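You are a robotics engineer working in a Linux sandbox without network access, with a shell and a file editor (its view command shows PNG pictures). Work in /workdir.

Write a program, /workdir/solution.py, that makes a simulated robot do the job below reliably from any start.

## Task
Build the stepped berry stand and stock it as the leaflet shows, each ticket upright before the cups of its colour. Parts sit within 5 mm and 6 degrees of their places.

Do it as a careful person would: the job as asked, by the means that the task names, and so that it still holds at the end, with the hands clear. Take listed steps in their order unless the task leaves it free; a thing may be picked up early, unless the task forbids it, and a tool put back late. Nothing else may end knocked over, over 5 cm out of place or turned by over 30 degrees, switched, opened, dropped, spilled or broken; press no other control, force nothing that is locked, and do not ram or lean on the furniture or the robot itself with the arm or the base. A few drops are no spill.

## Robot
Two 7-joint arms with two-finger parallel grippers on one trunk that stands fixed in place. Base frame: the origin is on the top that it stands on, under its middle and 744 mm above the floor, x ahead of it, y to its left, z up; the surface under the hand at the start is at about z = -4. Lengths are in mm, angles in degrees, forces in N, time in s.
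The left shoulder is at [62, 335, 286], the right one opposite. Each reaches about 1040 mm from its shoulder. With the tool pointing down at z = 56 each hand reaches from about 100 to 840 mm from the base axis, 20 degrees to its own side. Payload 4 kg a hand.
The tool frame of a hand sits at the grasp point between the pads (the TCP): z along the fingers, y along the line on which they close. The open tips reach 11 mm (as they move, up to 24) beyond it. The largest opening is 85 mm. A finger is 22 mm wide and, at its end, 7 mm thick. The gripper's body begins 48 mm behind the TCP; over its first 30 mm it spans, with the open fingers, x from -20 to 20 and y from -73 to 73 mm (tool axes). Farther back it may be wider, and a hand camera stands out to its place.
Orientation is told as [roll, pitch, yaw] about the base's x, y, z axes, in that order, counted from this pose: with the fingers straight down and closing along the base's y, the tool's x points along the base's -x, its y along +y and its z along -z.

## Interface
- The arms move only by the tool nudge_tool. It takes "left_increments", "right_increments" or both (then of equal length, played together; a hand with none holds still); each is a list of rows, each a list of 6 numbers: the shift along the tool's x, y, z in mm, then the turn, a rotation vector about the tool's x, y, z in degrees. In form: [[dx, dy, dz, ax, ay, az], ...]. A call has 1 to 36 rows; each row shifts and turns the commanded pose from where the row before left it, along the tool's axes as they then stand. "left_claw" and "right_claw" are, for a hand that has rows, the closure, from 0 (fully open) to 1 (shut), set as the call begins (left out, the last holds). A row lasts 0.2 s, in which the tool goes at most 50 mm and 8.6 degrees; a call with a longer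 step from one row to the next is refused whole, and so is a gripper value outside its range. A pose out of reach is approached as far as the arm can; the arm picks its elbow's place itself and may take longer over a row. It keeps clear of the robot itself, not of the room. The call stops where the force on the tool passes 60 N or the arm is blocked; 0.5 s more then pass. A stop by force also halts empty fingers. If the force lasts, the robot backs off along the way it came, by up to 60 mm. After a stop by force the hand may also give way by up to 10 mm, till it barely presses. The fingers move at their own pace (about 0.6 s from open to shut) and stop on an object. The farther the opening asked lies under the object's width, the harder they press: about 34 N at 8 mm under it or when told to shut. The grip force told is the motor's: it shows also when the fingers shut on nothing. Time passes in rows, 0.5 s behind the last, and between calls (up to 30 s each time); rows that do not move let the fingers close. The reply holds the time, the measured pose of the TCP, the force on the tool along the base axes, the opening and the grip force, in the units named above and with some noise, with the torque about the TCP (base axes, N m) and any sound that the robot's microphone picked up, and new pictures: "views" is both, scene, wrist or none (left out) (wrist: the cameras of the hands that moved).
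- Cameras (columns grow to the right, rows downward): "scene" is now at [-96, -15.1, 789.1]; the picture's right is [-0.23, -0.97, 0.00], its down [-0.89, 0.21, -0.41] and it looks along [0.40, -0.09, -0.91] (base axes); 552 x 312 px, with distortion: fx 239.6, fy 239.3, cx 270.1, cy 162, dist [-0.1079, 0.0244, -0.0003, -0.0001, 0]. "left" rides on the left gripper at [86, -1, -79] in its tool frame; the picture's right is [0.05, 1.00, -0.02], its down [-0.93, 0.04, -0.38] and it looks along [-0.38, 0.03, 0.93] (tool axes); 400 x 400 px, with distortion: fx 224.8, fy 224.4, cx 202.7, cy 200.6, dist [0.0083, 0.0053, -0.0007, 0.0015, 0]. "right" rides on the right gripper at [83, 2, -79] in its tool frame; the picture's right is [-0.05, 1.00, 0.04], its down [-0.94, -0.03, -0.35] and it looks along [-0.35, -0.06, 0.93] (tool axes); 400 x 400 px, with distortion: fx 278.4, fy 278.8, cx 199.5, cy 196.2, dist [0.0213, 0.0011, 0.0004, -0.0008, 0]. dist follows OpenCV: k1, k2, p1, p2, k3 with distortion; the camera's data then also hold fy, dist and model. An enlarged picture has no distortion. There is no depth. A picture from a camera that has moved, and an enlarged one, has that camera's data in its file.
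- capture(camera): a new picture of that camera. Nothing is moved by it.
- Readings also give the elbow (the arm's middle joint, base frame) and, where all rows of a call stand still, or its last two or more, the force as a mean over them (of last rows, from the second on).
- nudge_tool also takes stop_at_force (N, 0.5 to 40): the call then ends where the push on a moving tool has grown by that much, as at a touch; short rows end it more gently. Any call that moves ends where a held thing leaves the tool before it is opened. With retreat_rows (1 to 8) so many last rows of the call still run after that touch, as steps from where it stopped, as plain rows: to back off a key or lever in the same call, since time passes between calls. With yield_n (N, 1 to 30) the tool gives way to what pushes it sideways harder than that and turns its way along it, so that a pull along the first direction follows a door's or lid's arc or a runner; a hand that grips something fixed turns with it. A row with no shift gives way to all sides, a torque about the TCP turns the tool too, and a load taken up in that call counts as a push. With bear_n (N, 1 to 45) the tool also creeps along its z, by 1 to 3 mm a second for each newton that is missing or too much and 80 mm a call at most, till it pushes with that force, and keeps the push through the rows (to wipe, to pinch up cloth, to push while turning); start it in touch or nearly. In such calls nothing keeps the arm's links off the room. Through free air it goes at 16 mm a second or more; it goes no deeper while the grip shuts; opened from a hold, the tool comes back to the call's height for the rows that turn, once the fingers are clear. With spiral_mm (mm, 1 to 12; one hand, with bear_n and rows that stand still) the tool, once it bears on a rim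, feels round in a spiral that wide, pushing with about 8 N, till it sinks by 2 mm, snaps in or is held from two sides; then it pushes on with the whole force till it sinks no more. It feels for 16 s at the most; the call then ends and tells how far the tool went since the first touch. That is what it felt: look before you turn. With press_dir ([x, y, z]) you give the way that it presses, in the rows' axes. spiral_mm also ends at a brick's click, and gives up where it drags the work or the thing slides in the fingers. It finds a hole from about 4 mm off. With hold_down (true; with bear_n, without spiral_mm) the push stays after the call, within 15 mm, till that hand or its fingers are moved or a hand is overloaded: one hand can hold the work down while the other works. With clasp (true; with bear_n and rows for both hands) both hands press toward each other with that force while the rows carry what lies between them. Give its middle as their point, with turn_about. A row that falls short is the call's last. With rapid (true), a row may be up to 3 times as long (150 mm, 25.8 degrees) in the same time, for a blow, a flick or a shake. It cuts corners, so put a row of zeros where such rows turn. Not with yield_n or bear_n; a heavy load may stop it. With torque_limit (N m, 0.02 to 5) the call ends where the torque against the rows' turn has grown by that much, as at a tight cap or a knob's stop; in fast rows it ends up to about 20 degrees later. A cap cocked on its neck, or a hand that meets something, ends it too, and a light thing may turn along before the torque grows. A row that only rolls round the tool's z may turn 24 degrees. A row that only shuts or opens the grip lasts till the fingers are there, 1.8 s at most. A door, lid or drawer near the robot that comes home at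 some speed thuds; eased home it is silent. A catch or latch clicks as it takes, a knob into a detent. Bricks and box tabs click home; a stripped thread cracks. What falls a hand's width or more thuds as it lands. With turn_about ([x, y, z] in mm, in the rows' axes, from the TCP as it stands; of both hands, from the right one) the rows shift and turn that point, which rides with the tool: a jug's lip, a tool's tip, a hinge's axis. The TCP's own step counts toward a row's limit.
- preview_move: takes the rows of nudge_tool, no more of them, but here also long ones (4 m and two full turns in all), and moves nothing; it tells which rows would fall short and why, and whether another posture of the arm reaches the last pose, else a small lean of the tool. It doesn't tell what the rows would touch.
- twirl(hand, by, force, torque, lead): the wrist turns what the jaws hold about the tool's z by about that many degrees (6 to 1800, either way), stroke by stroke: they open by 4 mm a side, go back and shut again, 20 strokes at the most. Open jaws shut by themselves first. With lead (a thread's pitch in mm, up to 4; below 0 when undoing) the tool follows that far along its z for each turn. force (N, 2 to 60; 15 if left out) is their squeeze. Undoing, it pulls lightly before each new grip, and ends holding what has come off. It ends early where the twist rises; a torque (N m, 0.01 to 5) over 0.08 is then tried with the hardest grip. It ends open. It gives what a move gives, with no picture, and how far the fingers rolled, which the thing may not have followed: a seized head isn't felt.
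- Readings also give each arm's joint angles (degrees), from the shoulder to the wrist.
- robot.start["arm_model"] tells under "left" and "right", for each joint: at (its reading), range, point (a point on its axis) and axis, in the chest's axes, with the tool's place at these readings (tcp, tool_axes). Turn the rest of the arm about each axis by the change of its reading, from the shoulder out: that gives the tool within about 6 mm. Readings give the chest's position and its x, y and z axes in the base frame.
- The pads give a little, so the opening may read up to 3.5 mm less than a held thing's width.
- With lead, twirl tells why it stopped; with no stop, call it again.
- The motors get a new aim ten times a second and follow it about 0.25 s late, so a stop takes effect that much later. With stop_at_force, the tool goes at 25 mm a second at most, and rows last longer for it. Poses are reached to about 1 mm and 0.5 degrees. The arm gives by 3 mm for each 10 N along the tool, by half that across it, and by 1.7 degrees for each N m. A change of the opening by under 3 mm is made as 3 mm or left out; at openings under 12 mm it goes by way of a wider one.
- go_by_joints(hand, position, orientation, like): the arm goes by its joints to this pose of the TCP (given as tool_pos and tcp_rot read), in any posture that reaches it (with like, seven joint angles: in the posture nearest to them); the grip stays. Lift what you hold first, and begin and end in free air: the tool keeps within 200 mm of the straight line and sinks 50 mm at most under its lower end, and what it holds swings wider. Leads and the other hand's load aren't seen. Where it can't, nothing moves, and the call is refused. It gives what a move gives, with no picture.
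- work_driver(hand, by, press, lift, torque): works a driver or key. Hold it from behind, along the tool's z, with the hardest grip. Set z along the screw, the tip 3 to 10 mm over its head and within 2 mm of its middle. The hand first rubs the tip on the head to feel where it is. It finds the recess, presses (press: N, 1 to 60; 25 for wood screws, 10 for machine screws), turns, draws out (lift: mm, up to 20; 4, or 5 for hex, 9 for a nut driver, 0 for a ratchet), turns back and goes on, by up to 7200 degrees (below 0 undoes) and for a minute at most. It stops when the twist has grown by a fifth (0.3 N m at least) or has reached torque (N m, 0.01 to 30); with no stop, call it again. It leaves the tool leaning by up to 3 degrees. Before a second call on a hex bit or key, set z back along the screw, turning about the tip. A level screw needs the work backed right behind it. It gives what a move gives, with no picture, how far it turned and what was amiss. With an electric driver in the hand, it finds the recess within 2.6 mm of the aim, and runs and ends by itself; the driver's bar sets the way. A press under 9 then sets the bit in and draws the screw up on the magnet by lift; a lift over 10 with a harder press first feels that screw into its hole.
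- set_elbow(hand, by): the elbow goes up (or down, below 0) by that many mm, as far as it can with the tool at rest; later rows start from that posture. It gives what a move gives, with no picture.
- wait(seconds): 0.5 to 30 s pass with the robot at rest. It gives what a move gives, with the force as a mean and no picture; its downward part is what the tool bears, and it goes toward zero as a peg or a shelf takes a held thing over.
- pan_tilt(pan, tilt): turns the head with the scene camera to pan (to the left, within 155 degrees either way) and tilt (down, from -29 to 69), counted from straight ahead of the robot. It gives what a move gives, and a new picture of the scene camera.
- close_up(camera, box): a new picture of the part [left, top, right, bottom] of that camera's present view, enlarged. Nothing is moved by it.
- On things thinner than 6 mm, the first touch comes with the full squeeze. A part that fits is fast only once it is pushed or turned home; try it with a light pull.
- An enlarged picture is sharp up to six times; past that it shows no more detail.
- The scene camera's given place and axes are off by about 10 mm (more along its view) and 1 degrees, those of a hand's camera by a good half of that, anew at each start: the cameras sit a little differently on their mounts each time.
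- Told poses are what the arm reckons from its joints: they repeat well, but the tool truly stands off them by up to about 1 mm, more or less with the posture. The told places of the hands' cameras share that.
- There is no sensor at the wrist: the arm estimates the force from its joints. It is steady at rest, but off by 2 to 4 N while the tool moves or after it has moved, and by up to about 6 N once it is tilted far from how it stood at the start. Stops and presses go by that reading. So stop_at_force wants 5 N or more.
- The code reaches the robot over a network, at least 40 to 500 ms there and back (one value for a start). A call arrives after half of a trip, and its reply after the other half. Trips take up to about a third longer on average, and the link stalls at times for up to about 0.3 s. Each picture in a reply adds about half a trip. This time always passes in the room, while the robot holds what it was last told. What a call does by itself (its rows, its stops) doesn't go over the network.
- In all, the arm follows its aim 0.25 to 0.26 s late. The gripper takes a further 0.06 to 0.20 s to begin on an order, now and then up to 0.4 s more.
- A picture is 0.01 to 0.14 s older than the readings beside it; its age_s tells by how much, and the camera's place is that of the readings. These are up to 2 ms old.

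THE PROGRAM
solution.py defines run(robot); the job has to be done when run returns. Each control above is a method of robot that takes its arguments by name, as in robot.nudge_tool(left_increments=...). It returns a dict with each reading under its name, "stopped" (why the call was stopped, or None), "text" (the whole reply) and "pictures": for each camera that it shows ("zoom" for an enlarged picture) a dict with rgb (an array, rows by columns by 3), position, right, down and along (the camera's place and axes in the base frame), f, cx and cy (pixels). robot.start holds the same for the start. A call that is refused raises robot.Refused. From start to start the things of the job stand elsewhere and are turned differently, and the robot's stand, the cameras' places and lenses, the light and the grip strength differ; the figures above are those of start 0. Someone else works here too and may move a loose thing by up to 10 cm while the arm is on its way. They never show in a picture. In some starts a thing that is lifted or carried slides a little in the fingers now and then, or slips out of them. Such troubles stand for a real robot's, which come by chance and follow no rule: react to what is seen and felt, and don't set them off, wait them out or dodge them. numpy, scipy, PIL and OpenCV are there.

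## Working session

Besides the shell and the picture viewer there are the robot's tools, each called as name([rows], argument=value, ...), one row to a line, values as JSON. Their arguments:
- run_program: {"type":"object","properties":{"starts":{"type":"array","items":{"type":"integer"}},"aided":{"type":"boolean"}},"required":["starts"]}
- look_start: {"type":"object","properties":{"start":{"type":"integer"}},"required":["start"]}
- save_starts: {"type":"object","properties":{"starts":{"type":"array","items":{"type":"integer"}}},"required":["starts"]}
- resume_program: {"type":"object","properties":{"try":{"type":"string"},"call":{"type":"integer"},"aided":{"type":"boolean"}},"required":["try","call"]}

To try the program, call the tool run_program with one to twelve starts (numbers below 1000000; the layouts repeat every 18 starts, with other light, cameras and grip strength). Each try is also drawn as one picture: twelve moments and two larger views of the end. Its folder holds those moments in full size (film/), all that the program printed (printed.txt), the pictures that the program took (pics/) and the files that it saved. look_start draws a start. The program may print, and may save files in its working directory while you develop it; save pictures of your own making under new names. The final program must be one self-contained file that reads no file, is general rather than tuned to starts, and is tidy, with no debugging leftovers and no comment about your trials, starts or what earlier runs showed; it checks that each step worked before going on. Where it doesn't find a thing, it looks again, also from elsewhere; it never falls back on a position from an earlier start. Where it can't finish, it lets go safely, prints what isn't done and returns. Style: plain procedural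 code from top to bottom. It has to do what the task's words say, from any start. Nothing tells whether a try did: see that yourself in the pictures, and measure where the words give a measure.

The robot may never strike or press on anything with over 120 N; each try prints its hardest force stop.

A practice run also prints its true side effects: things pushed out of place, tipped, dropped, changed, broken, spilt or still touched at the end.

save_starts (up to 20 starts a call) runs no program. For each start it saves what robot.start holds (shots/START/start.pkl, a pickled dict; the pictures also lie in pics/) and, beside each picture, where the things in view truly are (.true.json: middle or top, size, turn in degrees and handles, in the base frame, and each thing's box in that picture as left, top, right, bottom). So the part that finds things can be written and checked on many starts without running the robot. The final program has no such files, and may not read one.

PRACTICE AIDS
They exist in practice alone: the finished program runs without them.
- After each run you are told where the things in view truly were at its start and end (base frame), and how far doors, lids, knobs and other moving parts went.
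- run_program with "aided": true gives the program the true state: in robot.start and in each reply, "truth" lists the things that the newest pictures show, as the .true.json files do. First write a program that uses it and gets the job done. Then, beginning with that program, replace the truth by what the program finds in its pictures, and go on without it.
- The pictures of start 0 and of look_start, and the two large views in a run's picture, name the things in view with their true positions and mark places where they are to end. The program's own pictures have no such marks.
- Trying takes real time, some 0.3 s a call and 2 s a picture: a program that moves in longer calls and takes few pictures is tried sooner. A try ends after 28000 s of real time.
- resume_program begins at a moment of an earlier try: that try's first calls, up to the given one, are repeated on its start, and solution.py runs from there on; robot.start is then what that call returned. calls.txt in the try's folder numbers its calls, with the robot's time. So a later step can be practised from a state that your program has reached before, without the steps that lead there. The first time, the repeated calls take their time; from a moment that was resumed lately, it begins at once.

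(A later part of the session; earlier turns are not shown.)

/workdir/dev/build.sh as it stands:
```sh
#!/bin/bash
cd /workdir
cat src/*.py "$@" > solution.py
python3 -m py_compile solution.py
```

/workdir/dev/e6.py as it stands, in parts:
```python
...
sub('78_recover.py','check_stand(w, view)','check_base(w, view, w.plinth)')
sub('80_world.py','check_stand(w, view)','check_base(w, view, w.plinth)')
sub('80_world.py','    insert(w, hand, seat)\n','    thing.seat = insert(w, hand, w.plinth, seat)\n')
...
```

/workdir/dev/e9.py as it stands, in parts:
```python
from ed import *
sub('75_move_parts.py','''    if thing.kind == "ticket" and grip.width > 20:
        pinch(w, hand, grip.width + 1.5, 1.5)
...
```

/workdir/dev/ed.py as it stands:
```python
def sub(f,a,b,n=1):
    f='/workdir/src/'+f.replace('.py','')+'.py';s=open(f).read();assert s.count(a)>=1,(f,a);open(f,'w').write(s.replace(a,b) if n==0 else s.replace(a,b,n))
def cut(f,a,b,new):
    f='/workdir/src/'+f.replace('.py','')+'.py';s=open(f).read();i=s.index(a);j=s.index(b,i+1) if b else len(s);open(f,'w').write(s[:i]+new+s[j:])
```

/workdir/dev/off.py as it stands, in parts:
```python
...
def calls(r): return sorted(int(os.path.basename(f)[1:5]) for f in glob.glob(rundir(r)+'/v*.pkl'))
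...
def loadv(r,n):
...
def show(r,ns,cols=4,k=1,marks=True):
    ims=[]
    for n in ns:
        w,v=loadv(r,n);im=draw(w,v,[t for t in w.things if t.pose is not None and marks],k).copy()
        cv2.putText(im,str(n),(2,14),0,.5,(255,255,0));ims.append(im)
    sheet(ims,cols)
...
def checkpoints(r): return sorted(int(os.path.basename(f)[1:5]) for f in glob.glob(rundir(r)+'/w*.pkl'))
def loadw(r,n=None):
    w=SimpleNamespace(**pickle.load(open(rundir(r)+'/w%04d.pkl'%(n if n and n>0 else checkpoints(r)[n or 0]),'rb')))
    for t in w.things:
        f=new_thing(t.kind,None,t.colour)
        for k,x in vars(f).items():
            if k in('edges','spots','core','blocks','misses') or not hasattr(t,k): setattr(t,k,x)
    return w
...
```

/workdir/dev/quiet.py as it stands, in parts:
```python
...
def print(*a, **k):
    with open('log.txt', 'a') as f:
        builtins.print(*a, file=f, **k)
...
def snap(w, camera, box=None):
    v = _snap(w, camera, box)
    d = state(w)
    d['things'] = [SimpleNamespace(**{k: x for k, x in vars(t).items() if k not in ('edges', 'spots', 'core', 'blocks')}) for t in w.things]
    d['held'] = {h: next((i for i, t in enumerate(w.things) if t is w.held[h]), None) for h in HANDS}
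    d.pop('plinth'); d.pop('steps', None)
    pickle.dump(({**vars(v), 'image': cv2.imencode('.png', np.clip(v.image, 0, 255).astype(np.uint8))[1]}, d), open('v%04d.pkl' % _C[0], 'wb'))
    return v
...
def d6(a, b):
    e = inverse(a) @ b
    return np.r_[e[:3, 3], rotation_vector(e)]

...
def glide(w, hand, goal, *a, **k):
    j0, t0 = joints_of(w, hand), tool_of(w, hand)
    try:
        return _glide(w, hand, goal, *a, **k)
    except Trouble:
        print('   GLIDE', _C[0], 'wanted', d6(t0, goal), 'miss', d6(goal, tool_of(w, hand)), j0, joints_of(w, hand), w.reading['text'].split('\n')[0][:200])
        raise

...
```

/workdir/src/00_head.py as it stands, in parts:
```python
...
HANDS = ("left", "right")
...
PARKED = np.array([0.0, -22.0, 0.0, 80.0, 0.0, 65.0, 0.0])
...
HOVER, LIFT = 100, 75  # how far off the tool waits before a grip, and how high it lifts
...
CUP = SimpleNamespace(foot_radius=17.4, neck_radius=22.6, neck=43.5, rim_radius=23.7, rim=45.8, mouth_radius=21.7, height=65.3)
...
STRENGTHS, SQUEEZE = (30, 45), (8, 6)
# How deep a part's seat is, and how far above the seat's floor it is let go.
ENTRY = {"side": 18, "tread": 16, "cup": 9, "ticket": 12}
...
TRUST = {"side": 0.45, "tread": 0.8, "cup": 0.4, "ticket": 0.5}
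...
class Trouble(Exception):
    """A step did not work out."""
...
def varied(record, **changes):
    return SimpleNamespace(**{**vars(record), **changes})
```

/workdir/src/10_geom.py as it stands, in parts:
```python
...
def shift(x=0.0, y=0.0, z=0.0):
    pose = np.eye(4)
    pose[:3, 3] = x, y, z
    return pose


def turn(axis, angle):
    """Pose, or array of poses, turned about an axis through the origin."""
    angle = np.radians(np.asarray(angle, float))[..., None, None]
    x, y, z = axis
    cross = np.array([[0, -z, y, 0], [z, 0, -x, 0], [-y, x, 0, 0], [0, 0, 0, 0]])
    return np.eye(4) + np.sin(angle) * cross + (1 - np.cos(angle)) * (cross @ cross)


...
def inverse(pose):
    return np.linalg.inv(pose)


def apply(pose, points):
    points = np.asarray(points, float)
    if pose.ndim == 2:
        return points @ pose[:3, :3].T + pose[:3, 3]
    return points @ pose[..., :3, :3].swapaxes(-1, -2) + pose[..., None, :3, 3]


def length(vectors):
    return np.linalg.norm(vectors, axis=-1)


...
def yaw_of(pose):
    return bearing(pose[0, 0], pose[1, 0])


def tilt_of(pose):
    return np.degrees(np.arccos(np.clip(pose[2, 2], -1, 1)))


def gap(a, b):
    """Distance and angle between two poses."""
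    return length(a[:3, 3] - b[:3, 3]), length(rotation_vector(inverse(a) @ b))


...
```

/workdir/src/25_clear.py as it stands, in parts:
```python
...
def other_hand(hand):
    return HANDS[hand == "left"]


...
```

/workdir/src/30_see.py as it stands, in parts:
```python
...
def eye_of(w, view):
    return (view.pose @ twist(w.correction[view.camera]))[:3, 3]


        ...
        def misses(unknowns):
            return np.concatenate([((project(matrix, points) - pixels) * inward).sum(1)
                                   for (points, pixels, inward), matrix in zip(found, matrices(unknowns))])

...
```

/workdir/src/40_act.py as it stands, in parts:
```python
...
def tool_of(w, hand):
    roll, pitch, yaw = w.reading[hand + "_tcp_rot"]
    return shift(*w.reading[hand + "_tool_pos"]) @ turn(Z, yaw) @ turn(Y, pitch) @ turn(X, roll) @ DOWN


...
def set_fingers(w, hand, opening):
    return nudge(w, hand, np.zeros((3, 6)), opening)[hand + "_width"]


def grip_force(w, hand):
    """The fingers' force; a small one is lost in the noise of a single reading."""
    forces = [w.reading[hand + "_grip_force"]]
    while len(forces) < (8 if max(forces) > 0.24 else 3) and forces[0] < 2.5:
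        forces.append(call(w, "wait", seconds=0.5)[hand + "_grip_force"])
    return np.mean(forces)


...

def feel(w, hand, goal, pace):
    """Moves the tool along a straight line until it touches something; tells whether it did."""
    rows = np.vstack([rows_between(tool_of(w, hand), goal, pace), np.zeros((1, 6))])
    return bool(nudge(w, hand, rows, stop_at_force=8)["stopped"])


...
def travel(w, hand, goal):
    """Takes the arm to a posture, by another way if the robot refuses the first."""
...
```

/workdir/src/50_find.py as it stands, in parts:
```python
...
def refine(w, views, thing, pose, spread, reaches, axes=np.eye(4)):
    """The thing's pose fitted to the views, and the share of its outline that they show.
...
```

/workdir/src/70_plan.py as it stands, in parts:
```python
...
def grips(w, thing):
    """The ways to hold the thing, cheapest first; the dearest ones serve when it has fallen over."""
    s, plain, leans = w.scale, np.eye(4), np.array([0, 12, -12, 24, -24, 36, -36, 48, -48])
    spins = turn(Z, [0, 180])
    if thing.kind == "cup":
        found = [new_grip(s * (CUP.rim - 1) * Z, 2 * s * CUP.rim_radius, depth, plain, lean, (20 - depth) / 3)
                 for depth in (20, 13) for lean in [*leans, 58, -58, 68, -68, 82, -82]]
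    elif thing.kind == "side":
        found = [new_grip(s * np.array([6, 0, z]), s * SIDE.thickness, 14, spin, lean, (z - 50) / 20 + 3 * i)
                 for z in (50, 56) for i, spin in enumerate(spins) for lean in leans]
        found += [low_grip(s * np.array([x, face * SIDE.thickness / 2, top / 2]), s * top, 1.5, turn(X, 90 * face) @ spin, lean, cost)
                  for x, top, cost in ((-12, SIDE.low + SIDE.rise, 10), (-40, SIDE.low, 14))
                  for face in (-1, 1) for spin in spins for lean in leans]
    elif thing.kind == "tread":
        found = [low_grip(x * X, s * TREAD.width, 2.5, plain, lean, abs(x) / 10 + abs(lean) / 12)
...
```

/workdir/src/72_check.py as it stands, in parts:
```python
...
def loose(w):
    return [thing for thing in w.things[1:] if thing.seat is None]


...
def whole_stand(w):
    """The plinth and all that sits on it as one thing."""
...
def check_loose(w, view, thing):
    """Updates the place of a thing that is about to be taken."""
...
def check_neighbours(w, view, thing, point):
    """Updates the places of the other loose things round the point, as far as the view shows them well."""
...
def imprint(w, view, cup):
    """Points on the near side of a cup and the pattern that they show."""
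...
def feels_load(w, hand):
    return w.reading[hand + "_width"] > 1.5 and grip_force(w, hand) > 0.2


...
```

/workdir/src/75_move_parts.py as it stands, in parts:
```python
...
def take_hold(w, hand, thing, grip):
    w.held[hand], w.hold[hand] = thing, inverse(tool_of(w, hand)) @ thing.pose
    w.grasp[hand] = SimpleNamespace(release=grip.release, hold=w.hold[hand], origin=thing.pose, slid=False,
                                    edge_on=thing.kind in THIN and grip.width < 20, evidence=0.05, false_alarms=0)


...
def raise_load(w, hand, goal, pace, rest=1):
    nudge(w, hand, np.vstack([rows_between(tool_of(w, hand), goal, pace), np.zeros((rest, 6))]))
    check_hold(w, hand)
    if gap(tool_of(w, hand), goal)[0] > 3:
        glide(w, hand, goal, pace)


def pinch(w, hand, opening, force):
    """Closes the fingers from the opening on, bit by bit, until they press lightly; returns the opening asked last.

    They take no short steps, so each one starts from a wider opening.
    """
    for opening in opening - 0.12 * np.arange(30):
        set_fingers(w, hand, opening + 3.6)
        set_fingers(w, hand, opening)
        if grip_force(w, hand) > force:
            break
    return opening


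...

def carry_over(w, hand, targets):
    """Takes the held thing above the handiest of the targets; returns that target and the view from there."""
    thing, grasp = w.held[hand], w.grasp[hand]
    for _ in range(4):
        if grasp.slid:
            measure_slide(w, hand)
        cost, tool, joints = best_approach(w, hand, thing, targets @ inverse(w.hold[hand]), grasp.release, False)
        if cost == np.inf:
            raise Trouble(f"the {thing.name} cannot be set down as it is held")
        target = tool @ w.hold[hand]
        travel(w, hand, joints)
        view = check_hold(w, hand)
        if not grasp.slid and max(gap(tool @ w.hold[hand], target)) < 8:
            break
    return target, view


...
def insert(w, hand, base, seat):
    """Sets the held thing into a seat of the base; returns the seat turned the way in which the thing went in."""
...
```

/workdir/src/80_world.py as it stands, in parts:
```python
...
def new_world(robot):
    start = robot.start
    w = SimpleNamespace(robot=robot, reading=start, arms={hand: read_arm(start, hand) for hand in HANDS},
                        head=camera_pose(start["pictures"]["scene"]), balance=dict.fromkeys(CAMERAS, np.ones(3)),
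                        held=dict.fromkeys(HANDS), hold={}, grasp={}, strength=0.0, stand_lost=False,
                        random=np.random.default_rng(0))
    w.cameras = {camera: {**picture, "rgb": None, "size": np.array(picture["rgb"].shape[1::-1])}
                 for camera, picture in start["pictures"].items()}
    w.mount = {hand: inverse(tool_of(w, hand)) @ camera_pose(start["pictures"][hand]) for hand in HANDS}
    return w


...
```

```bash
cd /workdir && python3 - <<'EOF'
import sys;sys.path.insert(0,'dev')
from ed import *
cut('75_move_parts','def pinch(','def carry_over(','''def close_in(w, hand, thing, on_thing):
    """Takes the tool by sight and feel to a pose that is given in the thing's frame."""
    check_loose(w, snap(w, hand), thing)
    if feel(w, hand, thing.pose @ on_thing, 5):
        raise Trouble(f"the fingers met something beside the {thing.name}")


def last_look(w, hand, thing):
    """Updates the place of the thing between the fingers; returns the view."""
    view = snap(w, hand)
    pose, support = refine(w, [view], thing, thing.pose, [1.5, 1.5, 0.3, 0.1, 0.1, 1], [4, 3, 2, 2])
    if support > TRUST[thing.kind]:
        thing.pose = pose
    return view


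def lifts_cup(w, hand, cup, grip):
    """Tells whether the cup comes along when the fingers are raised a little."""
    view, tool, rim = last_look(w, hand, cup), tool_of(w, hand), CUP.rim * w.scale * Z
    cup.pose = shift(*-tool[:3, 1] * apply(inverse(tool) @ cup.pose, rim)[1]) @ cup.pose
    take_hold(w, hand, cup, grip)
    grasp = w.grasp[hand]
    grasp.imprint = imprint(w, view, cup)
    raise_load(w, hand, shift(z=6) @ tool, 6, 5)
    if length(apply(w.hold[hand], rim) - apply(grasp.hold, rim)) < 2:
        return True
    glide(w, hand, tool, 3)
    w.held[hand], cup.pose = None, grasp.origin
    return False


def grip_cup(w, hand, cup, grip, on_cup):
    """Slides the fingers, set a little too narrow, down over the lid: jaws that close on the thin cup can crack it.

    The squeeze is raised while the cup is held weakly and lowered where the fingers stick. Tells whether the cup is held.
    """
    squeeze = w.squeeze[hand]
    for attempt in range(4):
        close_in(w, hand, cup, shift(*30 * cup.pose[2, :3]) @ on_cup)
        set_fingers(w, hand, grip.width - squeeze.now)
        check_loose(w, snap(w, hand), cup)
        glide(w, hand, shift(z=28) @ cup.pose @ on_cup, 3)
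        stuck = feel(w, hand, cup.pose @ on_cup, 1.2, 11) and gap(tool_of(w, hand), cup.pose @ on_cup)[0] > 5
        force = w.reading[hand + "_grip_force"]
        print("  wedge", round(squeeze.now, 1), round(grip.width - w.reading[hand + "_width"], 1), force, w.reading[hand + "_wrist_force"][2], stuck)  # DEV
        weak = force < 1.6 and squeeze.now < squeeze.most - 0.3 and attempt < 2
        if stuck:
            squeeze.most = max(squeeze.now - 0.7, 1.5)
        squeeze.now = np.clip(squeeze.now + np.clip(1.6 - force / 2, -0.5, 0.9), 1.5, squeeze.most)
        if not stuck and not weak:
            if feels_load(w, hand) and lifts_cup(w, hand, cup, grip):
                return True
            squeeze.now = min(squeeze.now + 0.4, CUP_SQUEEZE.most + 0.4)
            squeeze.most = max(squeeze.most, squeeze.now)
        set_fingers(w, hand, grip.opening)
        glide(w, hand, shift(z=32) @ cup.pose @ on_cup, 8)
    return False


def pinch(w, hand, opening):
    """Closes the fingers bit by bit until they press lightly; they take no short steps, so each starts from wider apart."""
    for opening in opening - 0.12 * np.arange(30):
        set_fingers(w, hand, opening + 3.6)
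        set_fingers(w, hand, opening)
        if grip_force(w, hand) > 1.5:
            break


def grip_board(w, hand, thing, grip, on_thing):
    """Grips firmly, but a ticket only lightly where it is taken edge to edge; tells whether the fingers hold it."""
    for short in (28, 0):
        close_in(w, hand, thing, on_thing @ shift(z=-short))
    last_look(w, hand, thing)
    if thing.kind == "ticket" and grip.width > 20:
        set_fingers(w, hand, grip.width + 4)
        feel(w, hand, shift(z=-4) @ tool_of(w, hand), 1)
        pinch(w, hand, grip.width + 0.8)
    else:
        set_fingers(w, hand, grip.width - np.interp(w.strength, STRENGTHS, SQUEEZE))
    print("  grip", round(w.reading[hand + "_width"] - grip.width, 1), w.reading[hand + "_grip_force"])  # DEV
    if w.reading[hand + "_width"] < grip.width + 2.5 and feels_load(w, hand):
        take_hold(w, hand, thing, grip)
    return w.held[hand] is thing


def pick(w, plan):
    thing, hand = plan.thing, plan.hand
    print(thing.name, hand, "cost", round(plan.cost, 1), "lean", round(180 - tilt_of(plan.tool)), thing.pose[:3, 3])  # DEV
    on_thing = inverse(thing.pose) @ plan.tool
    thing.misses[hand] += 1
    travel(w, other_hand(hand), PARKED)
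    travel(w, hand, plan.joints)
    view = snap(w, hand)
    check_loose(w, view, thing)
    check_neighbours(w, view, thing, thing.pose[:3, 3])
    try:
        glide(w, hand, thing.pose @ on_thing @ shift(z=-60), 10, plan.grip.opening)
        if not (grip_cup if thing.kind == "cup" else grip_board)(w, hand, thing, plan.grip, on_thing):
            raise Trouble(f"the fingers did not get hold of the {thing.name}")
    except Trouble:
        if not w.held[hand]:
            set_fingers(w, hand, plan.grip.opening)
            glide(w, hand, plan.tool @ shift(z=-HOVER), 12)
        raise
    origin = w.grasp[hand].origin
    if thing.sunk and gap(thing.rack, origin)[0] < 8:
        thing.rack = shift(*origin[:2, 3], thing.rack[2, 3]) @ turn(Z, yaw_of(origin))
    thing.sunk = 0
    raise_load(w, hand, shift(z=LIFT) @ origin @ inverse(w.grasp[hand].hold), 8)


''')
sub('40_act','''def feel(w, hand, goal, pace):''','''def feel(w, hand, goal, pace, force=8):''')
sub('40_act','stop_at_force=8)','stop_at_force=force)')
sub('00_head','# How deep a part','''# How far under a cup's width the fingers are set at first, and at most.
CUP_SQUEEZE = SimpleNamespace(now=3.2, most=4.6)
# How deep a part''')
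sub('80_world','random=np.random.default_rng(0))','squeeze={hand: varied(CUP_SQUEEZE) for hand in HANDS}, random=np.random.default_rng(0))')
sub('70_plan','''2 * s * CUP.rim_radius, depth, plain, lean, (20 - depth) / 3)
                 for depth in (20, 13) for lean''','''2 * s * CUP.rim_radius, depth, plain, lean, (16 - depth) / 2)
                 for depth in (16, 12) for lean''')
EOF
grep -n "" runs/035_start75/log.txt | sed -n 6,75p | sed 's/  */ /g' | cut -c1-150
```

```text
6:== call 71 clock 140.4 cpu 32
7:side right cost 2.6 lean 0 [584.26 66.96 -0.4 ]
8: loose [-0.18 0.01 0.06 -0.03] 0.97
9: loose [ 0.1 -0.19 -0.11 -0.03] 0.96
10: loose [-0.16 0.04 -0.11 -0.01] 0.94
11: grip 0.1 34.0
12: board 0.95 held [ 0.01 0.34 -0.04 0.01 0.03 -0. ] 12.9 34.2
13: board 0.85 held [ 0.07 -0. -0.02 -0.01 0.01 -0.04] 12.9 34.2
14: watch [0.09 0.17 0.01] 0.94 355
15: stand [ 0.04 0.07 -0.02 0.06] 1.0
16: board 0.88 held [ 0.1 0.01 -0.05 -0.01 0.02 -0.01] 12.9 33.8
17: stand [ 0.02 -0.33 -0. -0.12] 1.0
18: board 0.9 held [ 0.02 -0.02 -0.01 -0.01 0. -0.01] 12.9 33.5
19: in [-0.49 -0.16 -0.59 -0.08 -0.05 -0.15]
20: stand [-0.28 -0.85 -0.03 -0.02] 0.88
21: seat side [-0.04 0.08 -0.09 0.05 0.05 0. ] 0.9 238
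22:== call 99 clock 191.7 cpu 34
23:side left cost 3.6 lean 24 [532.22 78.6 -0.44]
24: loose [ 0.05 -0.58 0.15 0.04] 0.88
25: loose [ 0.17 0.1 -0.01 0.03] 0.86
26: loose [ 0.04 -0.18 -0.29 -0.04] 0.82
27: grip 0.1 33.3
28: board 0.75 held [-0.1 -0.62 0.06 -0.05 -0.02 -0.08] 12.9 34.2
29: board 0.81 held [ 0.16 -0.25 0.06 -0.02 -0.02 0.04] 12.9 34.0
30: watch [0.42 1.36 0.02] 0.92 149
31: stand [0.82 1.79 0.03 0.07] 1.0
32: board 0.78 held [ 0.03 0.06 -0.01 -0.03 0. 0.04] 12.9 33.7
33: stand [-0.01 1.23 0.02 0.04] 1.0
34: [123] nudge_tool stopped: stopped in row 7 (left hand): the force on the tool changed by as much as was asked; the c
35: board 0.71 held [ 0.04 0. 0.03 -0.01 -0.01 -0.01] 12.9 33.6
36: in [-0.66 0.21 14.52 0.08 -0.63 0.39]
37: board 0.72 held [ 0.04 -0.04 0.03 -0.01 -0.01 -0.01] 12.9 32.9
38: stand [ 0.32 -0.46 -0.01 0.03] 1.0
39: [130] nudge_tool stopped: stopped in row 7 (left hand): the force on the tool changed by as much as was asked; the c
40: board 0.41 SLID held [ 0. 0. 0. -0. -0. -0.] 12.9 33.9
41: in [-0. 0.33 13.79 -0.19 -0.34 -0.15]
42: board 0.6 SLID held [ 0.01 0. 0.01 -0. -0. 0.01] 12.9 33.7
43: MEASURE [ 0.25 -0.24 -1.87 -0.03 -2.69 0.04] 0.59 [ 1.22 -0.1 -1.78 -0.18 -2.8 0.2 ]
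44: board 0.77 held [ 0. -0.03 0.07 -0. -0.01 -0.01] 12.9 33.7
45: watch [-0.63 -1.1 -0.07] 0.92 156
46: stand [-0.09 -0.25 -0. -0.07] 1.0
47: board 0.77 held [ 0.01 0.01 0.05 -0. -0.01 0.01] 12.9 33.7
48: stand [-0.08 0.6 0.01 0.08] 1.0
49: [146] nudge_tool stopped: stopped in row 6 (left hand): the force on the tool changed by as much as was asked; the c
50: board 0.39 SLID held [ 0. -0. 0. -0. -0. -0.] 12.9 33.5
51: in [-0.4 0.18 15.56 -0.13 -0.46 -0.02]
52: board 0.5 SLID held [ 0. -0.01 0.01 -0. -0. 0.01] 12.9 33.6
53: MEASURE [ 0.42 -0.31 -0.84 0.05 -3.01 0.01] 0.61 [ 1.28 -0.03 -0.71 0.05 -3.07 -0.09]
54: board 0.76 SLID held [-0.1 -0.06 0.1 -0.03 -0.02 0.09] 12.9 34.0
55: board 0.65 SLID held [-0.05 0.02 -0. 0.01 0. -0.02] 12.9 33.9
56: MEASURE [-0.99 -0.06 0.16 -0.1 0.1 0.07] 0.69 [-0.52 0.07 0.16 -0.07 0.14 -0.06]
57: board 0.78 held [-0.08 0.03 0.03 -0. -0.01 0.02] 12.9 34.0
58: watch [-0.42 -0.97 0.03] 0.91 161
59: stand [-0.14 -0.13 -0. 0.12] 1.0
60: board 0.81 SLID held [-0.01 0.05 0.05 -0.01 -0.01 0.01] 12.9 33.7
61: stand [ 0.02 0.35 0.01 -0.01] 1.0
62: board 0.77 SLID held [ 0. -0.04 0.01 0.01 -0. -0.02] 12.9 33.0
63: MEASURE [-0.68 -0.34 -0.2 0.08 0.09 0.02] 0.59 [ 0.01 -0.26 -0.16 0.07 0.03 -0.03]
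64: board 0.79 held [-0.01 -0.05 0.03 -0.01 -0. 0.01] 12.9 34.2
65: watch [-0.3 -1.17 -0.09] 0.91 159
66: stand [ 0.29 -0.33 -0. -0.07] 1.0
67: board 0.78 held [-0.01 -0.05 0.02 -0. -0. 0.01] 12.9 33.4
68: stand [ 0.03 -1.05 -0.02 0.06] 1.0
69: [181] nudge_tool stopped: stopped in row 6 (left hand): the force on the tool changed by as much as was asked; the c
70: board 0.5 held [ 0. 0. 0. -0. -0. 0.] 12.9 33.5
71: in [ 0.14 -0.38 15.4 0.04 -0.38 0.16]
72: board 0.56 held [ 0. 0.01 0. -0. -0. -0. ] 12.9 33.7
73: stand [-0.24 1.69 0.03 0.02] 1.0
74: [188] nudge_tool stopped: stopped in row 8 (left hand): the force on the tool changed by as much as was asked; the c
75: board 0.36 held [ 0. -0. 0. -0. -0. -0.] 12.9 33.5
```

```bash
cd /workdir && dev/build.sh dev/quiet.py; head -5 runs/035_start75/log.txt | sed 's/  */ /g' | cut -c1-700; cat src/60_survey.py
```

```text
strength 45.4
strength 41.9
calibrated {'left': array([ 3.33, -3.74, -7.9 , 0.24, 0.25, -0.08, 0.16]), 'right': array([ 3.36, -3.71, -1.69, 0.12, 0.24, -0.32, 0.03]), 'scene': array([ 1.47, 6.18, 17.64, -0.24, -0.09, -0.11, 0.06])} [0.34 0.53 0.7 0.07 0.05 0.07 0.19 0.4 0.44 0.68 0.06 0.06 0.06 0.19 4.03 4.8 3.42 0.29 0.28 0.15 0.3 0.06 0.08 0.31 0.06 0. ] [0.93 1. 1. 1. 1. 1. 1. 1. 0.98 0.99 0.97 1. 0.97 1. 0.94] [ 305.58 -251.87 -4.43] 177.754792541358 309.7465868892687
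 tread 0.99 tread 0.98 tread 0.97 side 0.85 side 0.79 red cup 0.96 green cup 0.87 blue cup 0.93 red cup 0.91 green cup 0.81 blue cup 0.88 red cup 0.0 green cup 0.0 blue cup 0.22 red ticket 1.0 green ticket 1.0 blue ticket 1.0 red cup 0.85 green cup 0.76 blue cup 0.72looked [ 134.72 -692.51 -4.43] []
leaflet ['red', 'blue', 'green'] [21 22] [np.float64(33.37073863636363), np.float64(38.99742542613637), np.float64(31.951438210227273)]
# ---------------------------------------------------------------- getting to know the table

def look_at(w, hand, point, distance, spin=None, lean=0.0):
    """A view of the point from a hand's camera, with the tool turned about as wished."""
    spins, leans = (values.ravel() for values in np.meshgrid(np.arange(-180, 180, 15), np.arange(-40, 41, 10)))
    tools = turn(Z, spins) @ turn(Y, leans) @ DOWN
    tools[:, :3, 3] = point - tools[:, :3, :3] @ apply(w.mount[hand], distance * Z)
    visit(w, hand, tools, ((leans - lean) / 15) ** 2 + (0 if spin is None else (wrap(spins - spin) / 30) ** 2))
    return snap(w, hand)


def close_views(w, point, distance, stances):
    """Views of the point from the nearer hand, for each spin (from the arm's direction) and lean that it can take up."""
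    hand, views = HANDS[bool(point[1] < 0)], []
    facing = bearing(*(point - w.arms[hand].shoulder)[:2]) + 180
    for spin, lean in stances:
        try:
            travel(w, other_hand(hand), PARKED)
            views.append(look_at(w, hand, point, distance, None if spin is None else facing + spin, lean))
        except Trouble as trouble:
            print(f"One view is left out: {trouble}.")
            back_off(w, hand)
    return views


def plinth_views(w, hand):
    """Views of the plinth from several sides and at several slants."""
    middle = w.plinth.pose[:3, 3]
    facing = bearing(*(middle - w.arms[hand].shoulder)[:2]) + 180
    views = []
    for spin, lean, distance, aside in ((-90, -15, 390, 0), (-45, 20, 330, 0), (0, 0, 460, 110), (0, 0, 290, 0), (0, 0, 400, -110),
                                        (45, 20, 400, 0), (90, -15, 340, 0)):
        try:
            views.append(look_at(w, hand, middle + apply(turn(Z, facing), aside * Y), distance, facing + spin, lean))
        except Trouble as trouble:
            print(f"One view of the plinth is left out: {trouble}.")
            back_off(w, hand)
    if len(views) < 3:
        raise Trouble(f"the {hand} camera could not be calibrated")
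    table = np.median([table_colour(w, view) for view in views], 0)
    w.balance[hand] = w.balance[hand] * table.mean() / table
    return views


def calibrate(w, views):
    """Fits the cameras' mountings together with the plinth's place, height and size."""
    spread = np.r_[np.tile([6, 6, 6, 0.6, 0.6, 0.6, 0.3], 2), 10, 10, 15, 1, 1, 1, 0.3, 15, 15, 8, 1.5, 0.04]
    pose, scale, total = w.plinth.pose, w.scale, np.zeros(len(spread))

    def placed(v):
        return pose @ twist([*v[21:24], 0, 0, v[24]])

    def matrices(v):
        return [lens(view, v[7 * CAMERAS.index(view.camera):]) @ sized(placed(v), scale * (1 + v[25])) for view in views]

    for reaches in ([30, 24, 18, 12, 8, 5], [5, 3, 2, 2, 2]):
        sights = [(view, visible_edges(w, view, w.plinth, w.plinth.pose)) for view in views]
        total, doubt, shares = fit(sights, matrices, spread, reaches, total)
        w.correction = dict(zip(CAMERAS, total[:21].reshape(3, 7)))
        w.plinth.pose, w.scale = placed(total), scale * (1 + total[25])
    w.table = w.plinth.pose[2, 3]
    print("calibrated", w.correction, doubt, shares, w.plinth.pose[:3, 3], yaw_of(w.plinth.pose), w.scale * 288)  # DEV
    if shares.min() < 0.5 or shares.mean() < 0.75:
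        raise Trouble("the views of the plinth do not agree")


def patrol(w, view, near):
    """Points from which to look the table over: first those near the given one and hidden in the scene view."""
    points = apply(w.top.frame, grid(np.add(w.top.low, [100, 120]), w.top.high, 240, 0))
    points = points[~hidden(points, eye_of(w, view), w.room["leaflet"], 0)]
    shown = [open_to(w, view, point + circle(0, 0, 0, 80)).mean() for point in points]
    return points[np.argsort(shown + length(points - near) / 400)]


def find_parts(w, view):
    """Finds the parts in a scene view, and with the hands' cameras where that fails."""
    missing = find_missing(w, view)
    kin = [thing.pose[:3, 3] for thing in w.things if thing.pose is not None and thing.kind in " ".join(missing)]
    for point in patrol(w, view, np.mean(kin or [np.zeros(3)], 0)):
        for close in close_views(w, point, 460, [(None, 0)] if missing else []):
            missing = find_missing(w, close)
            print("looked", point, missing)  # DEV


def read_leaflet(w):
    """The colours of the three columns, left to right, from the leaflet's last panel."""
    panel = grid([LEAFLET.width * 0.16, 0], [LEAFLET.width * 0.5, LEAFLET.height * 0.32], 1, 0)
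    points = apply(w.leaflet, panel)
    for attempt in range(3):
        view, = close_views(w, points.mean(0), 300 + 60 * attempt, [(None, 0)][:attempt]) or [snap_at(w, "scene", points)]
        shown = ~hidden(points, eye_of(w, view), part_blocks(w, ()), 4)
        pixels, across = project(lens_of(w, view), points), (panel[:, 0] - panel[0, 0]).round().astype(int)
        counts = {colour: ndimage.uniform_filter1d(np.bincount(across, sample(paint_map(w, view, colour), pixels) * shown), 11)
                  for colour in COLOURS}
        order = sorted(counts, key=lambda colour: counts[colour].argmax())
        pitches = np.diff([counts[colour].argmax() for colour in order])
        print("leaflet", order, pitches, [c.max() for c in counts.values()])  # DEV
        if min(count.max() for count in counts.values()) > 12 and pitches.min() > 0.6 * pitches.max():
            return order
    raise Trouble("the leaflet could not be read")


def begin_afresh(w):
    """Nothing is known but that the robot stands on the table; the hands keep high above it."""
    w.correction, w.table, w.scale = dict.fromkeys(CAMERAS, np.zeros(7)), -4.0, 1.0
    w.room = {"unseen": block([-400, -1500, 0], [1500, 1500, 130])}
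    w.plinth = new_thing("plinth")
    w.things = [w.plinth] + [new_thing(kind) for kind in 3 * ["tread"] + 2 * ["side"]]
    w.things += [new_thing(kind, colour=colour) for kind in 3 * ["cup"] + ["ticket"] for colour in COLOURS]


def survey(w):
    """Measures the room and the cameras, finds the parts and reads the leaflet; tells whether that worked."""
    for pan, tilt in ((0, 58), (-14, 54), (14, 54), (0, 48), (0, 64)):
        begin_afresh(w)
        try:
            clear_hands(w)
            turn_head(w, pan, tilt)
            views = [balanced(w, panorama(w))]
            w.plinth.pose, w.scale = find_and_size(w, views[0], w.plinth, [100, -480], [620, 480], turn(Z, np.arange(0, 360, 4)))
            find_room(w, views[0])
            for hand in HANDS:
                w.strength = max(w.strength, nudge(w, hand, np.zeros((12, 6)), 0)[hand + "_grip_force"])
                print("strength", w.reading[hand + "_grip_force"])  # DEV
                set_fingers(w, hand, 85)
                views += plinth_views(w, hand)
                travel(w, hand, PARKED)
            calibrate(w, views)
            find_room(w, views[0])
            find_parts(w, views[0])
            w.columns = read_leaflet(w)
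            del w.room["unseen"]
            return True
        except Trouble as trouble:
            print(f"Looking again: {trouble}.")
    return False
```

```bash
cd /workdir && cat > /tmp/a.py <<'EOF'
import sys;sys.path.insert(0,'/workdir/dev')
from off import *
r='035_start75'
for n in calls(r):
    if n<20 or n>135: continue
    w,v=loadv(r,n)
    e=eye_of(w,v)
    print(n,v.camera[0],w.plinth.pose[:3,3],round(yaw_of(w.plinth.pose),2),'eye',apply(inverse(w.plinth.pose),e).round(),'dir',(w.plinth.pose[:3,:3].T@v.pose[:3,2])) if n>70 and n in (88,89,90,91,92,97,98,115,116,117,118,119,120,124,131) or n<=70 and v.camera!='scene' else 0
print(w.correction,w.scale,w.table)
show(r,[n for n in calls(r) if 115<=n<=131 and loadv(r,n)[1].camera=='left'][:4],4)
EOF
python3 /tmp/a.py | sed 's/  */ /g'
```

```text
22 l [ 313.7 -258.15 -4. ] 177.58 eye [136. 39. 364.] dir [-0.35 -0.1 -0.93]
25 l [ 313.7 -258.15 -4. ] 177.58 eye [ 6. 5. 330.] dir [-0.02 -0.01 -1. ]
28 l [ 313.7 -258.15 -4. ] 177.58 eye [103. 57. 460.] dir [-0.01 -0.02 -1. ]
31 l [ 313.7 -258.15 -4. ] 177.58 eye [-54. 90. 271.] dir [ 0.19 -0.31 -0.93]
34 l [ 313.7 -258.15 -4. ] 177.58 eye [-119. 27. 392.] dir [ 0.05 -0.19 -0.98]
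37 l [ 313.7 -258.15 -4. ] 177.58 eye [ -6. 7. 399.] dir [ 0.01 -0.02 -1. ]
40 l [ 313.7 -258.15 -4. ] 177.58 eye [-191. -118. 256.] dir [ 0.56 0.34 -0.76]
47 r [ 313.7 -258.15 -4. ] 177.58 eye [-94. 251. 283.] dir [ 0.23 -0.64 -0.73]
50 r [ 313.7 -258.15 -4. ] 177.58 eye [-74. 24. 320.] dir [ 0.22 -0.07 -0.97]
53 r [ 313.7 -258.15 -4. ] 177.58 eye [-204. 33. 421.] dir [ 0.37 0.15 -0.92]
56 r [ 313.7 -258.15 -4. ] 177.58 eye [-107. -45. 265.] dir [ 0.37 0.16 -0.92]
59 r [ 313.7 -258.15 -4. ] 177.58 eye [-113. -166. 366.] dir [ 0.37 0.15 -0.92]
62 r [ 313.7 -258.15 -4. ] 177.58 eye [-30. -90. 389.] dir [ 0.07 0.22 -0.97]
65 r [ 313.7 -258.15 -4. ] 177.58 eye [ 68. -175. 284.] dir [-0.2 0.51 -0.84]
70 r [ 305.58 -251.87 -4.43] 177.75 eye [-33. 426. 422.] dir [ 0.39 0.05 -0.92]
88 r [ 305.58 -251.87 -4.43] 177.75 eye [-133. -65. 229.] dir [-0.04 0.4 -0.92]
89 s [ 305.58 -251.87 -4.43] 177.75 eye [ 394. -236. 785.] dir [-0.53 -0.02 -0.85]
91 r [ 305.54 -251.93 -4.43] 177.82 eye [-133. -66. 183.] dir [-0.04 0.4 -0.92]
117 l [ 305.84 -250.77 -4.43] 177.68 eye [131. -96. 180.] dir [ 0.01 0.71 -0.7 ]
118 s [ 305.84 -250.77 -4.43] 177.68 eye [ 395. -234. 785.] dir [-0.53 -0.02 -0.85]
120 l [ 304.95 -252.53 -4.43] 177.75 eye [131. -96. 136.] dir [ 0.02 0.71 -0.71]
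124 l [ 304.91 -253.76 -4.43] 177.79 eye [132. -98. 119.] dir [ 0.01 0.72 -0.7 ]
131 l [ 304.61 -253.28 -4.43] 177.82 eye [130. -96. 119.] dir [ 0.02 0.71 -0.7 ]
{'left': array([ 3.33, -3.74, -7.9 , 0.24, 0.25, -0.08, 0.16]), 'right': array([ 3.36, -3.71, -1.69, 0.12, 0.24, -0.32, 0.03]), 'scene': array([ 1.47, 6.18, 17.64, -0.24, -0.09, -0.11, 0.06])} 1.0755089822544053 -4.433231711189811
```

View /workdir/pics/a.png

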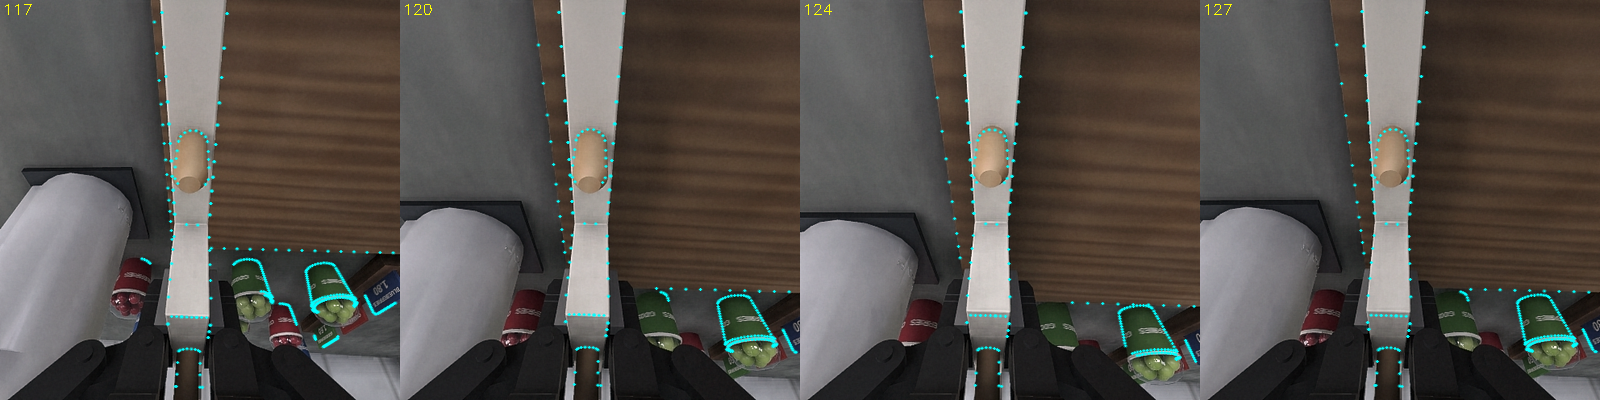

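```bash
cd /workdir && cat > /tmp/a.py <<'EOF'
import sys;sys.path.insert(0,'/workdir/dev')
from off import *
r='035_start75'
k=0
for n in calls(r):
    if n<85 or n>260: continue
    w,v=loadv(r,n); h=v.camera
    if h=='scene' or not w.held[h]: continue
    t=w.held[h]; R=t.pose[:3,:3]
    p=apply(inverse(w.plinth.pose),t.pose[:3,3])
    if p[2]<40: print(n,h[0],t.pose[:3,3].round(1),'F',(R.T@w.reading[h+'_wrist_force']).round(1),'M',(R.T@w.reading[h+'_moment']).round(2),w.plinth.pose[:2,3].round(1))
EOF
python3 /tmp/a.py | sed 's/  */ /g'
```

```text
91 r [ 436.4 -268.2 28.8] F [-0.7 -1. -1.7] M [-0. -0.21 0.12] [ 305.5 -251.9]
95 r [ 437.3 -268.2 -0.7] F [-0.2 -0.9 0.1] M [ 0.05 -0.21 0.24] [ 305.5 -251.6]
120 l [ 171.6 -258.5 29.2] F [-0.9 -0.2 -1. ] M [-0.29 -0.01 0.15] [ 304.9 -252.5]
124 l [ 172.3 -259.7 14.4] F [-0.2 -0.9 -1. ] M [-0.2 0.16 0.21] [ 304.9 -253.8]
127 l [ 172.8 -260. 28.4] F [-0.3 -1. -2.3] M [-0.14 0.04 0.13] [ 304.9 -253.8]
131 l [ 172.1 -260. 13.7] F [-1.1 -1. -2.2] M [-0.08 -0.12 0.19] [ 304.6 -253.3]
143 l [ 172.4 -260.2 29.8] F [-0.7 -0.8 -1.1] M [-0.1 -0.09 0.14] [ 304.7 -253. ]
147 l [ 172.1 -259.9 15.4] F [-1.4 -1.4 -1.6] M [-0.1 -0.21 0.19] [ 304.8 -253.6]
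167 l [ 172.3 -260.8 29. ] F [-1. -0.1 -1.7] M [-0.22 -0.07 0.09] [ 304.9 -253.5]
178 l [ 171.3 -260.8 29.3] F [ 1.3 -1.8 -1.3] M [-0.07 0.14 0.34] [ 304.6 -253.5]
182 l [ 171.4 -259.5 15.3] F [-0.1 -1.3 -2.4] M [ 0.11 -0.08 0.21] [ 304.6 -252.5]
185 l [ 171.1 -260.6 28.8] F [ 0.1 -0.9 -2.9] M [-0.19 0.04 0.05] [ 304.6 -252.5]
189 l [ 172.2 -263.3 11.3] F [-1.4 -0.9 0.3] M [-0.03 -0.24 0.2 ] [ 304.8 -254.2]
192 l [ 172.1 -259.2 29.4] F [-0.9 -1.7 -1.9] M [-0.02 0.11 0.18] [ 304.8 -254.2]
196 l [ 172.1 -259.9 11.1] F [-1.5 -1.1 1.4] M [-0.14 -0.06 0.2 ] [ 304.6 -253.8]
199 l [ 172.6 -261.4 29.5] F [-0.8 -1.6 -2.3] M [ 0.06 -0.14 0.2 ] [ 304.6 -253.8]
203 l [ 172.3 -262.1 11.1] F [-0.9 -2.3 -1.2] M [ 0.03 -0.2 0.14] [ 304.6 -254.1]
206 l [ 171.3 -260.2 30.1] F [-2.2 -0.9 -3.7] M [-0.18 -0.41 0.12] [ 304.6 -254.1]
210 l [ 171.5 -259.9 11.1] F [-2.5 2.1 1.4] M [ 0.1 -0.23 0.1 ] [ 304.9 -253.3]
213 l [ 169.5 -262.2 30.7] F [-1.2 -0.9 -2.3] M [-0.09 -0.2 0.07] [ 304.9 -253.3]
217 l [ 171.2 -262.3 11.2] F [-0.9 -1.4 -0.2] M [ 0.05 -0.21 0.19] [ 304.9 -253.6]
220 l [ 173.1 -259.1 28.9] F [-0.9 -0.7 -2.4] M [-0. -0.23 0.07] [ 304.9 -253.6]
224 l [ 172.2 -260.4 11.2] F [-1. -3.4 -0.9] M [ 0. -0.25 0.25] [ 304.5 -253.8]
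227 l [ 172.2 -264.2 28.9] F [-0.3 -1.5 -3. ] M [ 0.06 -0.21 0.12] [ 304.5 -253.8]
231 l [ 171.3 -264.7 11.5] F [-0.8 -0.4 1.2] M [-0.03 -0.01 0.18] [ 304.5 -253.9]
234 l [ 171.5 -258. 29.2] F [ 0.2 -1. -2.2] M [-0.01 0.02 0.13] [ 304.5 -253.9]
238 l [ 171.9 -259.3 11.1] F [-0.5 -1.6 1.2] M [0.09 0.01 0.12] [ 304.6 -253.9]
248 l [ 171.6 -260.7 29.2] F [-1.6 -1. -1.5] M [-0.03 -0.26 0.2 ] [ 304.5 -253.5]
252 l [ 172. -260.6 11. ] F [-1.7 -1.5 -0.4] M [ 0.05 -0.15 0.18] [ 304.8 -253.5]
255 l [ 172.1 -260.6 29.5] F [-0.2 -0.8 -4.2] M [-0.11 -0.14 0.03] [ 304.8 -253.5]
259 l [ 172. -261.3 11.2] F [-1.9 -1. -0.2] M [-0.19 -0.29 0.15] [ 304.6 -253.8]
```

```bash
cd /workdir && cat > dev/tries.py <<'EOF'
import sys,glob,re,collections
C=collections.defaultdict(list)
for p in sys.argv[1:]:
  for f in sorted(glob.glob(f'/workdir/runs/{p}*/log.txt')):
    k=None;n=0
    for l in list(open(f))+['x left cost']:
        m=re.match(r'(?:.*\s)?(\w+) (left|right) cost',l)
        if m:
            if k and n: C[k].append((n,f.split('/')[-2]))
            k,n=m.group(1),0
        if l.startswith('  in ['): n+=1
for k,v in C.items(): print(k,len(v),'first time',sum(n==1 for n,_ in v),[(n,r.replace('_start',':')) for n,r in v if n>1])
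EOF
python3 dev/tries.py 019 020 021 023 035
cat > /tmp/a.py <<'EOF'
import sys;sys.path.insert(0,'/workdir/dev')
from off import *
for r in ['035_start%d'%i for i in (72,73,74,75,78,79)]+['023_start%d'%i for i in (13,14,15,4,5,8)]:
    w0=loadw(r); cal=w0.plinth.pose; out=[]
    for n in calls(r):
        if n<checkpoints(r)[0] or n>checkpoints(r)[0]+62: continue
        w,v=loadv(r,n); h=v.camera
        if h=='scene':
            p,s=refine(varied(w,things=loose(w)),[v],whole_stand(w),cal,[8,8,.1,.01,.01,3],[14,12,8,5,3,2,2]); out.append('S(%.1f %.1f)'%tuple(S.d6(cal,p)[:2])); continue
        t=w.held[h]
        if not t or t.kind!='side' or length(t.pose[:2,3]-cal[:2,3])>150 or t.pose[2,3]-w.table<22: continue
        o=[]
        for sp in ([3,3,.3,.01,.01,1],[1.2,1.2,1.2,.15,.15,.5]):
            p,s=refine(varied(w,things=loose(w)),[v],whole_stand(w),cal,sp,[8,5,3,2,2]); o.append(S.d6(cal,p))
        out.append('%s(%.1f %.1f>%.1f %.1f z%.1f)'%(h[0],*o[0][:2],*o[1][:3]))
    print(r[9:],' '.join(out))
EOF
python3 /tmp/a.py
```

```text
side 78 first time 66 [(40, '019:6'), (3, '021:17'), (4, '021:9'), (14, '035:75'), (4, '035:75'), (13, '035:75'), (3, '035:75'), (6, '035:75'), (12, '035:75'), (12, '035:75'), (13, '035:75'), (2, '035:75')]
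tread 93 first time 92 [(2, '023:4')]
cup 203 first time 192 [(6, '019:0'), (4, '019:1'), (2, '021:8'), (4, '023:15'), (8, '023:5'), (3, '023:8'), (2, '035:73'), (2, '035:73'), (2, '035:73'), (3, '035:74'), (2, '035:79')]
ticket 55 first time 51 [(2, '019:0'), (2, '021:17'), (2, '021:17'), (13, '035:78')]
72 S(-0.1 0.3) l(-0.5 -0.6>-0.5 -0.3 z-0.3) S(-0.1 -0.0) l(-0.5 -0.5>-0.5 -0.2 z-0.2) l(-0.2 2.1>-0.1 0.0 z-0.5) S(0.3 0.4) l(-0.1 -0.4>-0.1 -0.1 z-0.2)
73 S(0.0 -0.0) l(-0.3 0.1>-0.3 0.1 z0.1) S(-0.4 -0.2) l(-0.4 0.3>-0.4 0.3 z-0.1) l(0.0 0.2>0.0 0.2 z-0.0) S(-0.3 0.0) l(0.2 0.0>0.2 0.0 z-0.0)
74 S(-0.0 0.0) l(0.3 -0.1>0.3 -0.1 z-0.1) S(-0.0 -0.3) l(0.8 -0.0>0.7 0.0 z-0.1) l(2.8 0.5>0.7 0.3 z0.3) S(-0.2 -0.2) l(0.8 1.2>0.8 0.4 z0.5)
75 S(0.4 0.0) r(-0.0 0.1>-0.0 0.1 z-0.1) S(0.1 0.2) r(0.1 -0.0>0.1 -0.0 z-0.0) l(0.6 0.9>0.5 0.2 z0.4) S(0.2 0.2) l(0.6 2.1>0.4 0.4 z0.8) l(0.9 1.5>0.8 0.2 z0.6)
78 S(-0.0 0.0) r(-0.1 0.1>-0.1 0.1 z0.1) S(-0.1 -0.2) r(-0.1 0.4>-0.2 0.4 z-0.2) l(0.0 0.1>0.0 0.1 z0.1) S(-0.3 -0.2) l(-0.0 0.0>-0.0 0.0 z0.0)
79 S(-0.0 -0.4) l(-0.4 0.7>-0.5 0.7 z-0.2) S(0.1 0.1) l(-0.1 0.9>-0.1 0.1 z0.1) l(0.5 0.4>0.5 0.3 z0.0) S(0.5 0.2) l(0.3 0.4>0.2 0.1 z0.2)
13 S(0.1 -0.6) l(-1.2 0.4>-1.2 0.1 z0.2) S(-0.0 -0.1) l(-1.2 -0.0>-1.2 -0.0 z-0.0) l(-1.2 0.4>-1.1 0.2 z0.2) S(0.0 0.4) l(-0.6 -0.1>-0.6 0.0 z-0.1)
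14 S(0.0 0.0) l(-0.1 0.1>-0.1 0.1 z-0.0) S(-0.2 0.0) l(1.8 -0.2>-0.1 -0.1 z-0.1) l(-0.2 -1.0>-0.2 -0.9 z0.2) S(0.8 -0.7) l(0.7 -0.4>0.7 -0.2 z-0.1)
15 S(-0.7 -0.1) r(-0.4 0.0>-0.3 0.0 z0.0) r(0.2 -0.6>0.2 -0.5 z-0.1) S(-0.4 -0.0) r(-0.5 0.1>-0.4 0.1 z0.1) S(0.2 0.1) r(-0.3 -0.5>-0.3 -0.2 z-0.2) l(0.2 -0.0>0.2 -0.0 z-0.0) S(0.1 0.1) l(0.6 -1.0>-0.1 -0.3 z-0.4)
4 S(-0.1 -0.7) l(0.1 1.0>0.0 0.5 z0.4) S(0.1 -0.2) l(0.0 1.0>0.0 0.3 z0.3) l(0.8 0.2>0.6 0.1 z0.3) S(0.4 -0.2) l(0.8 0.9>0.7 0.4 z0.3)
5 S(-0.1 0.1) l(-1.1 0.3>-1.0 0.3 z-0.0) S(-0.0 0.1) l(-0.7 -0.0>-0.8 0.0 z-0.3) l(0.2 1.2>0.2 1.0 z0.1) S(0.8 0.9) l(0.0 0.5>-0.1 0.2 z0.3)
8 S(-0.2 -0.1) l(-0.3 -0.0>-0.3 -0.1 z-0.1) S(0.1 0.0) l(0.4 -0.4>0.3 -0.4 z-0.3) l(0.3 -0.5>0.3 -0.5 z0.2) S(0.0 -0.2) l(-0.3 -0.8>-0.1 -0.4 z0.4)
```

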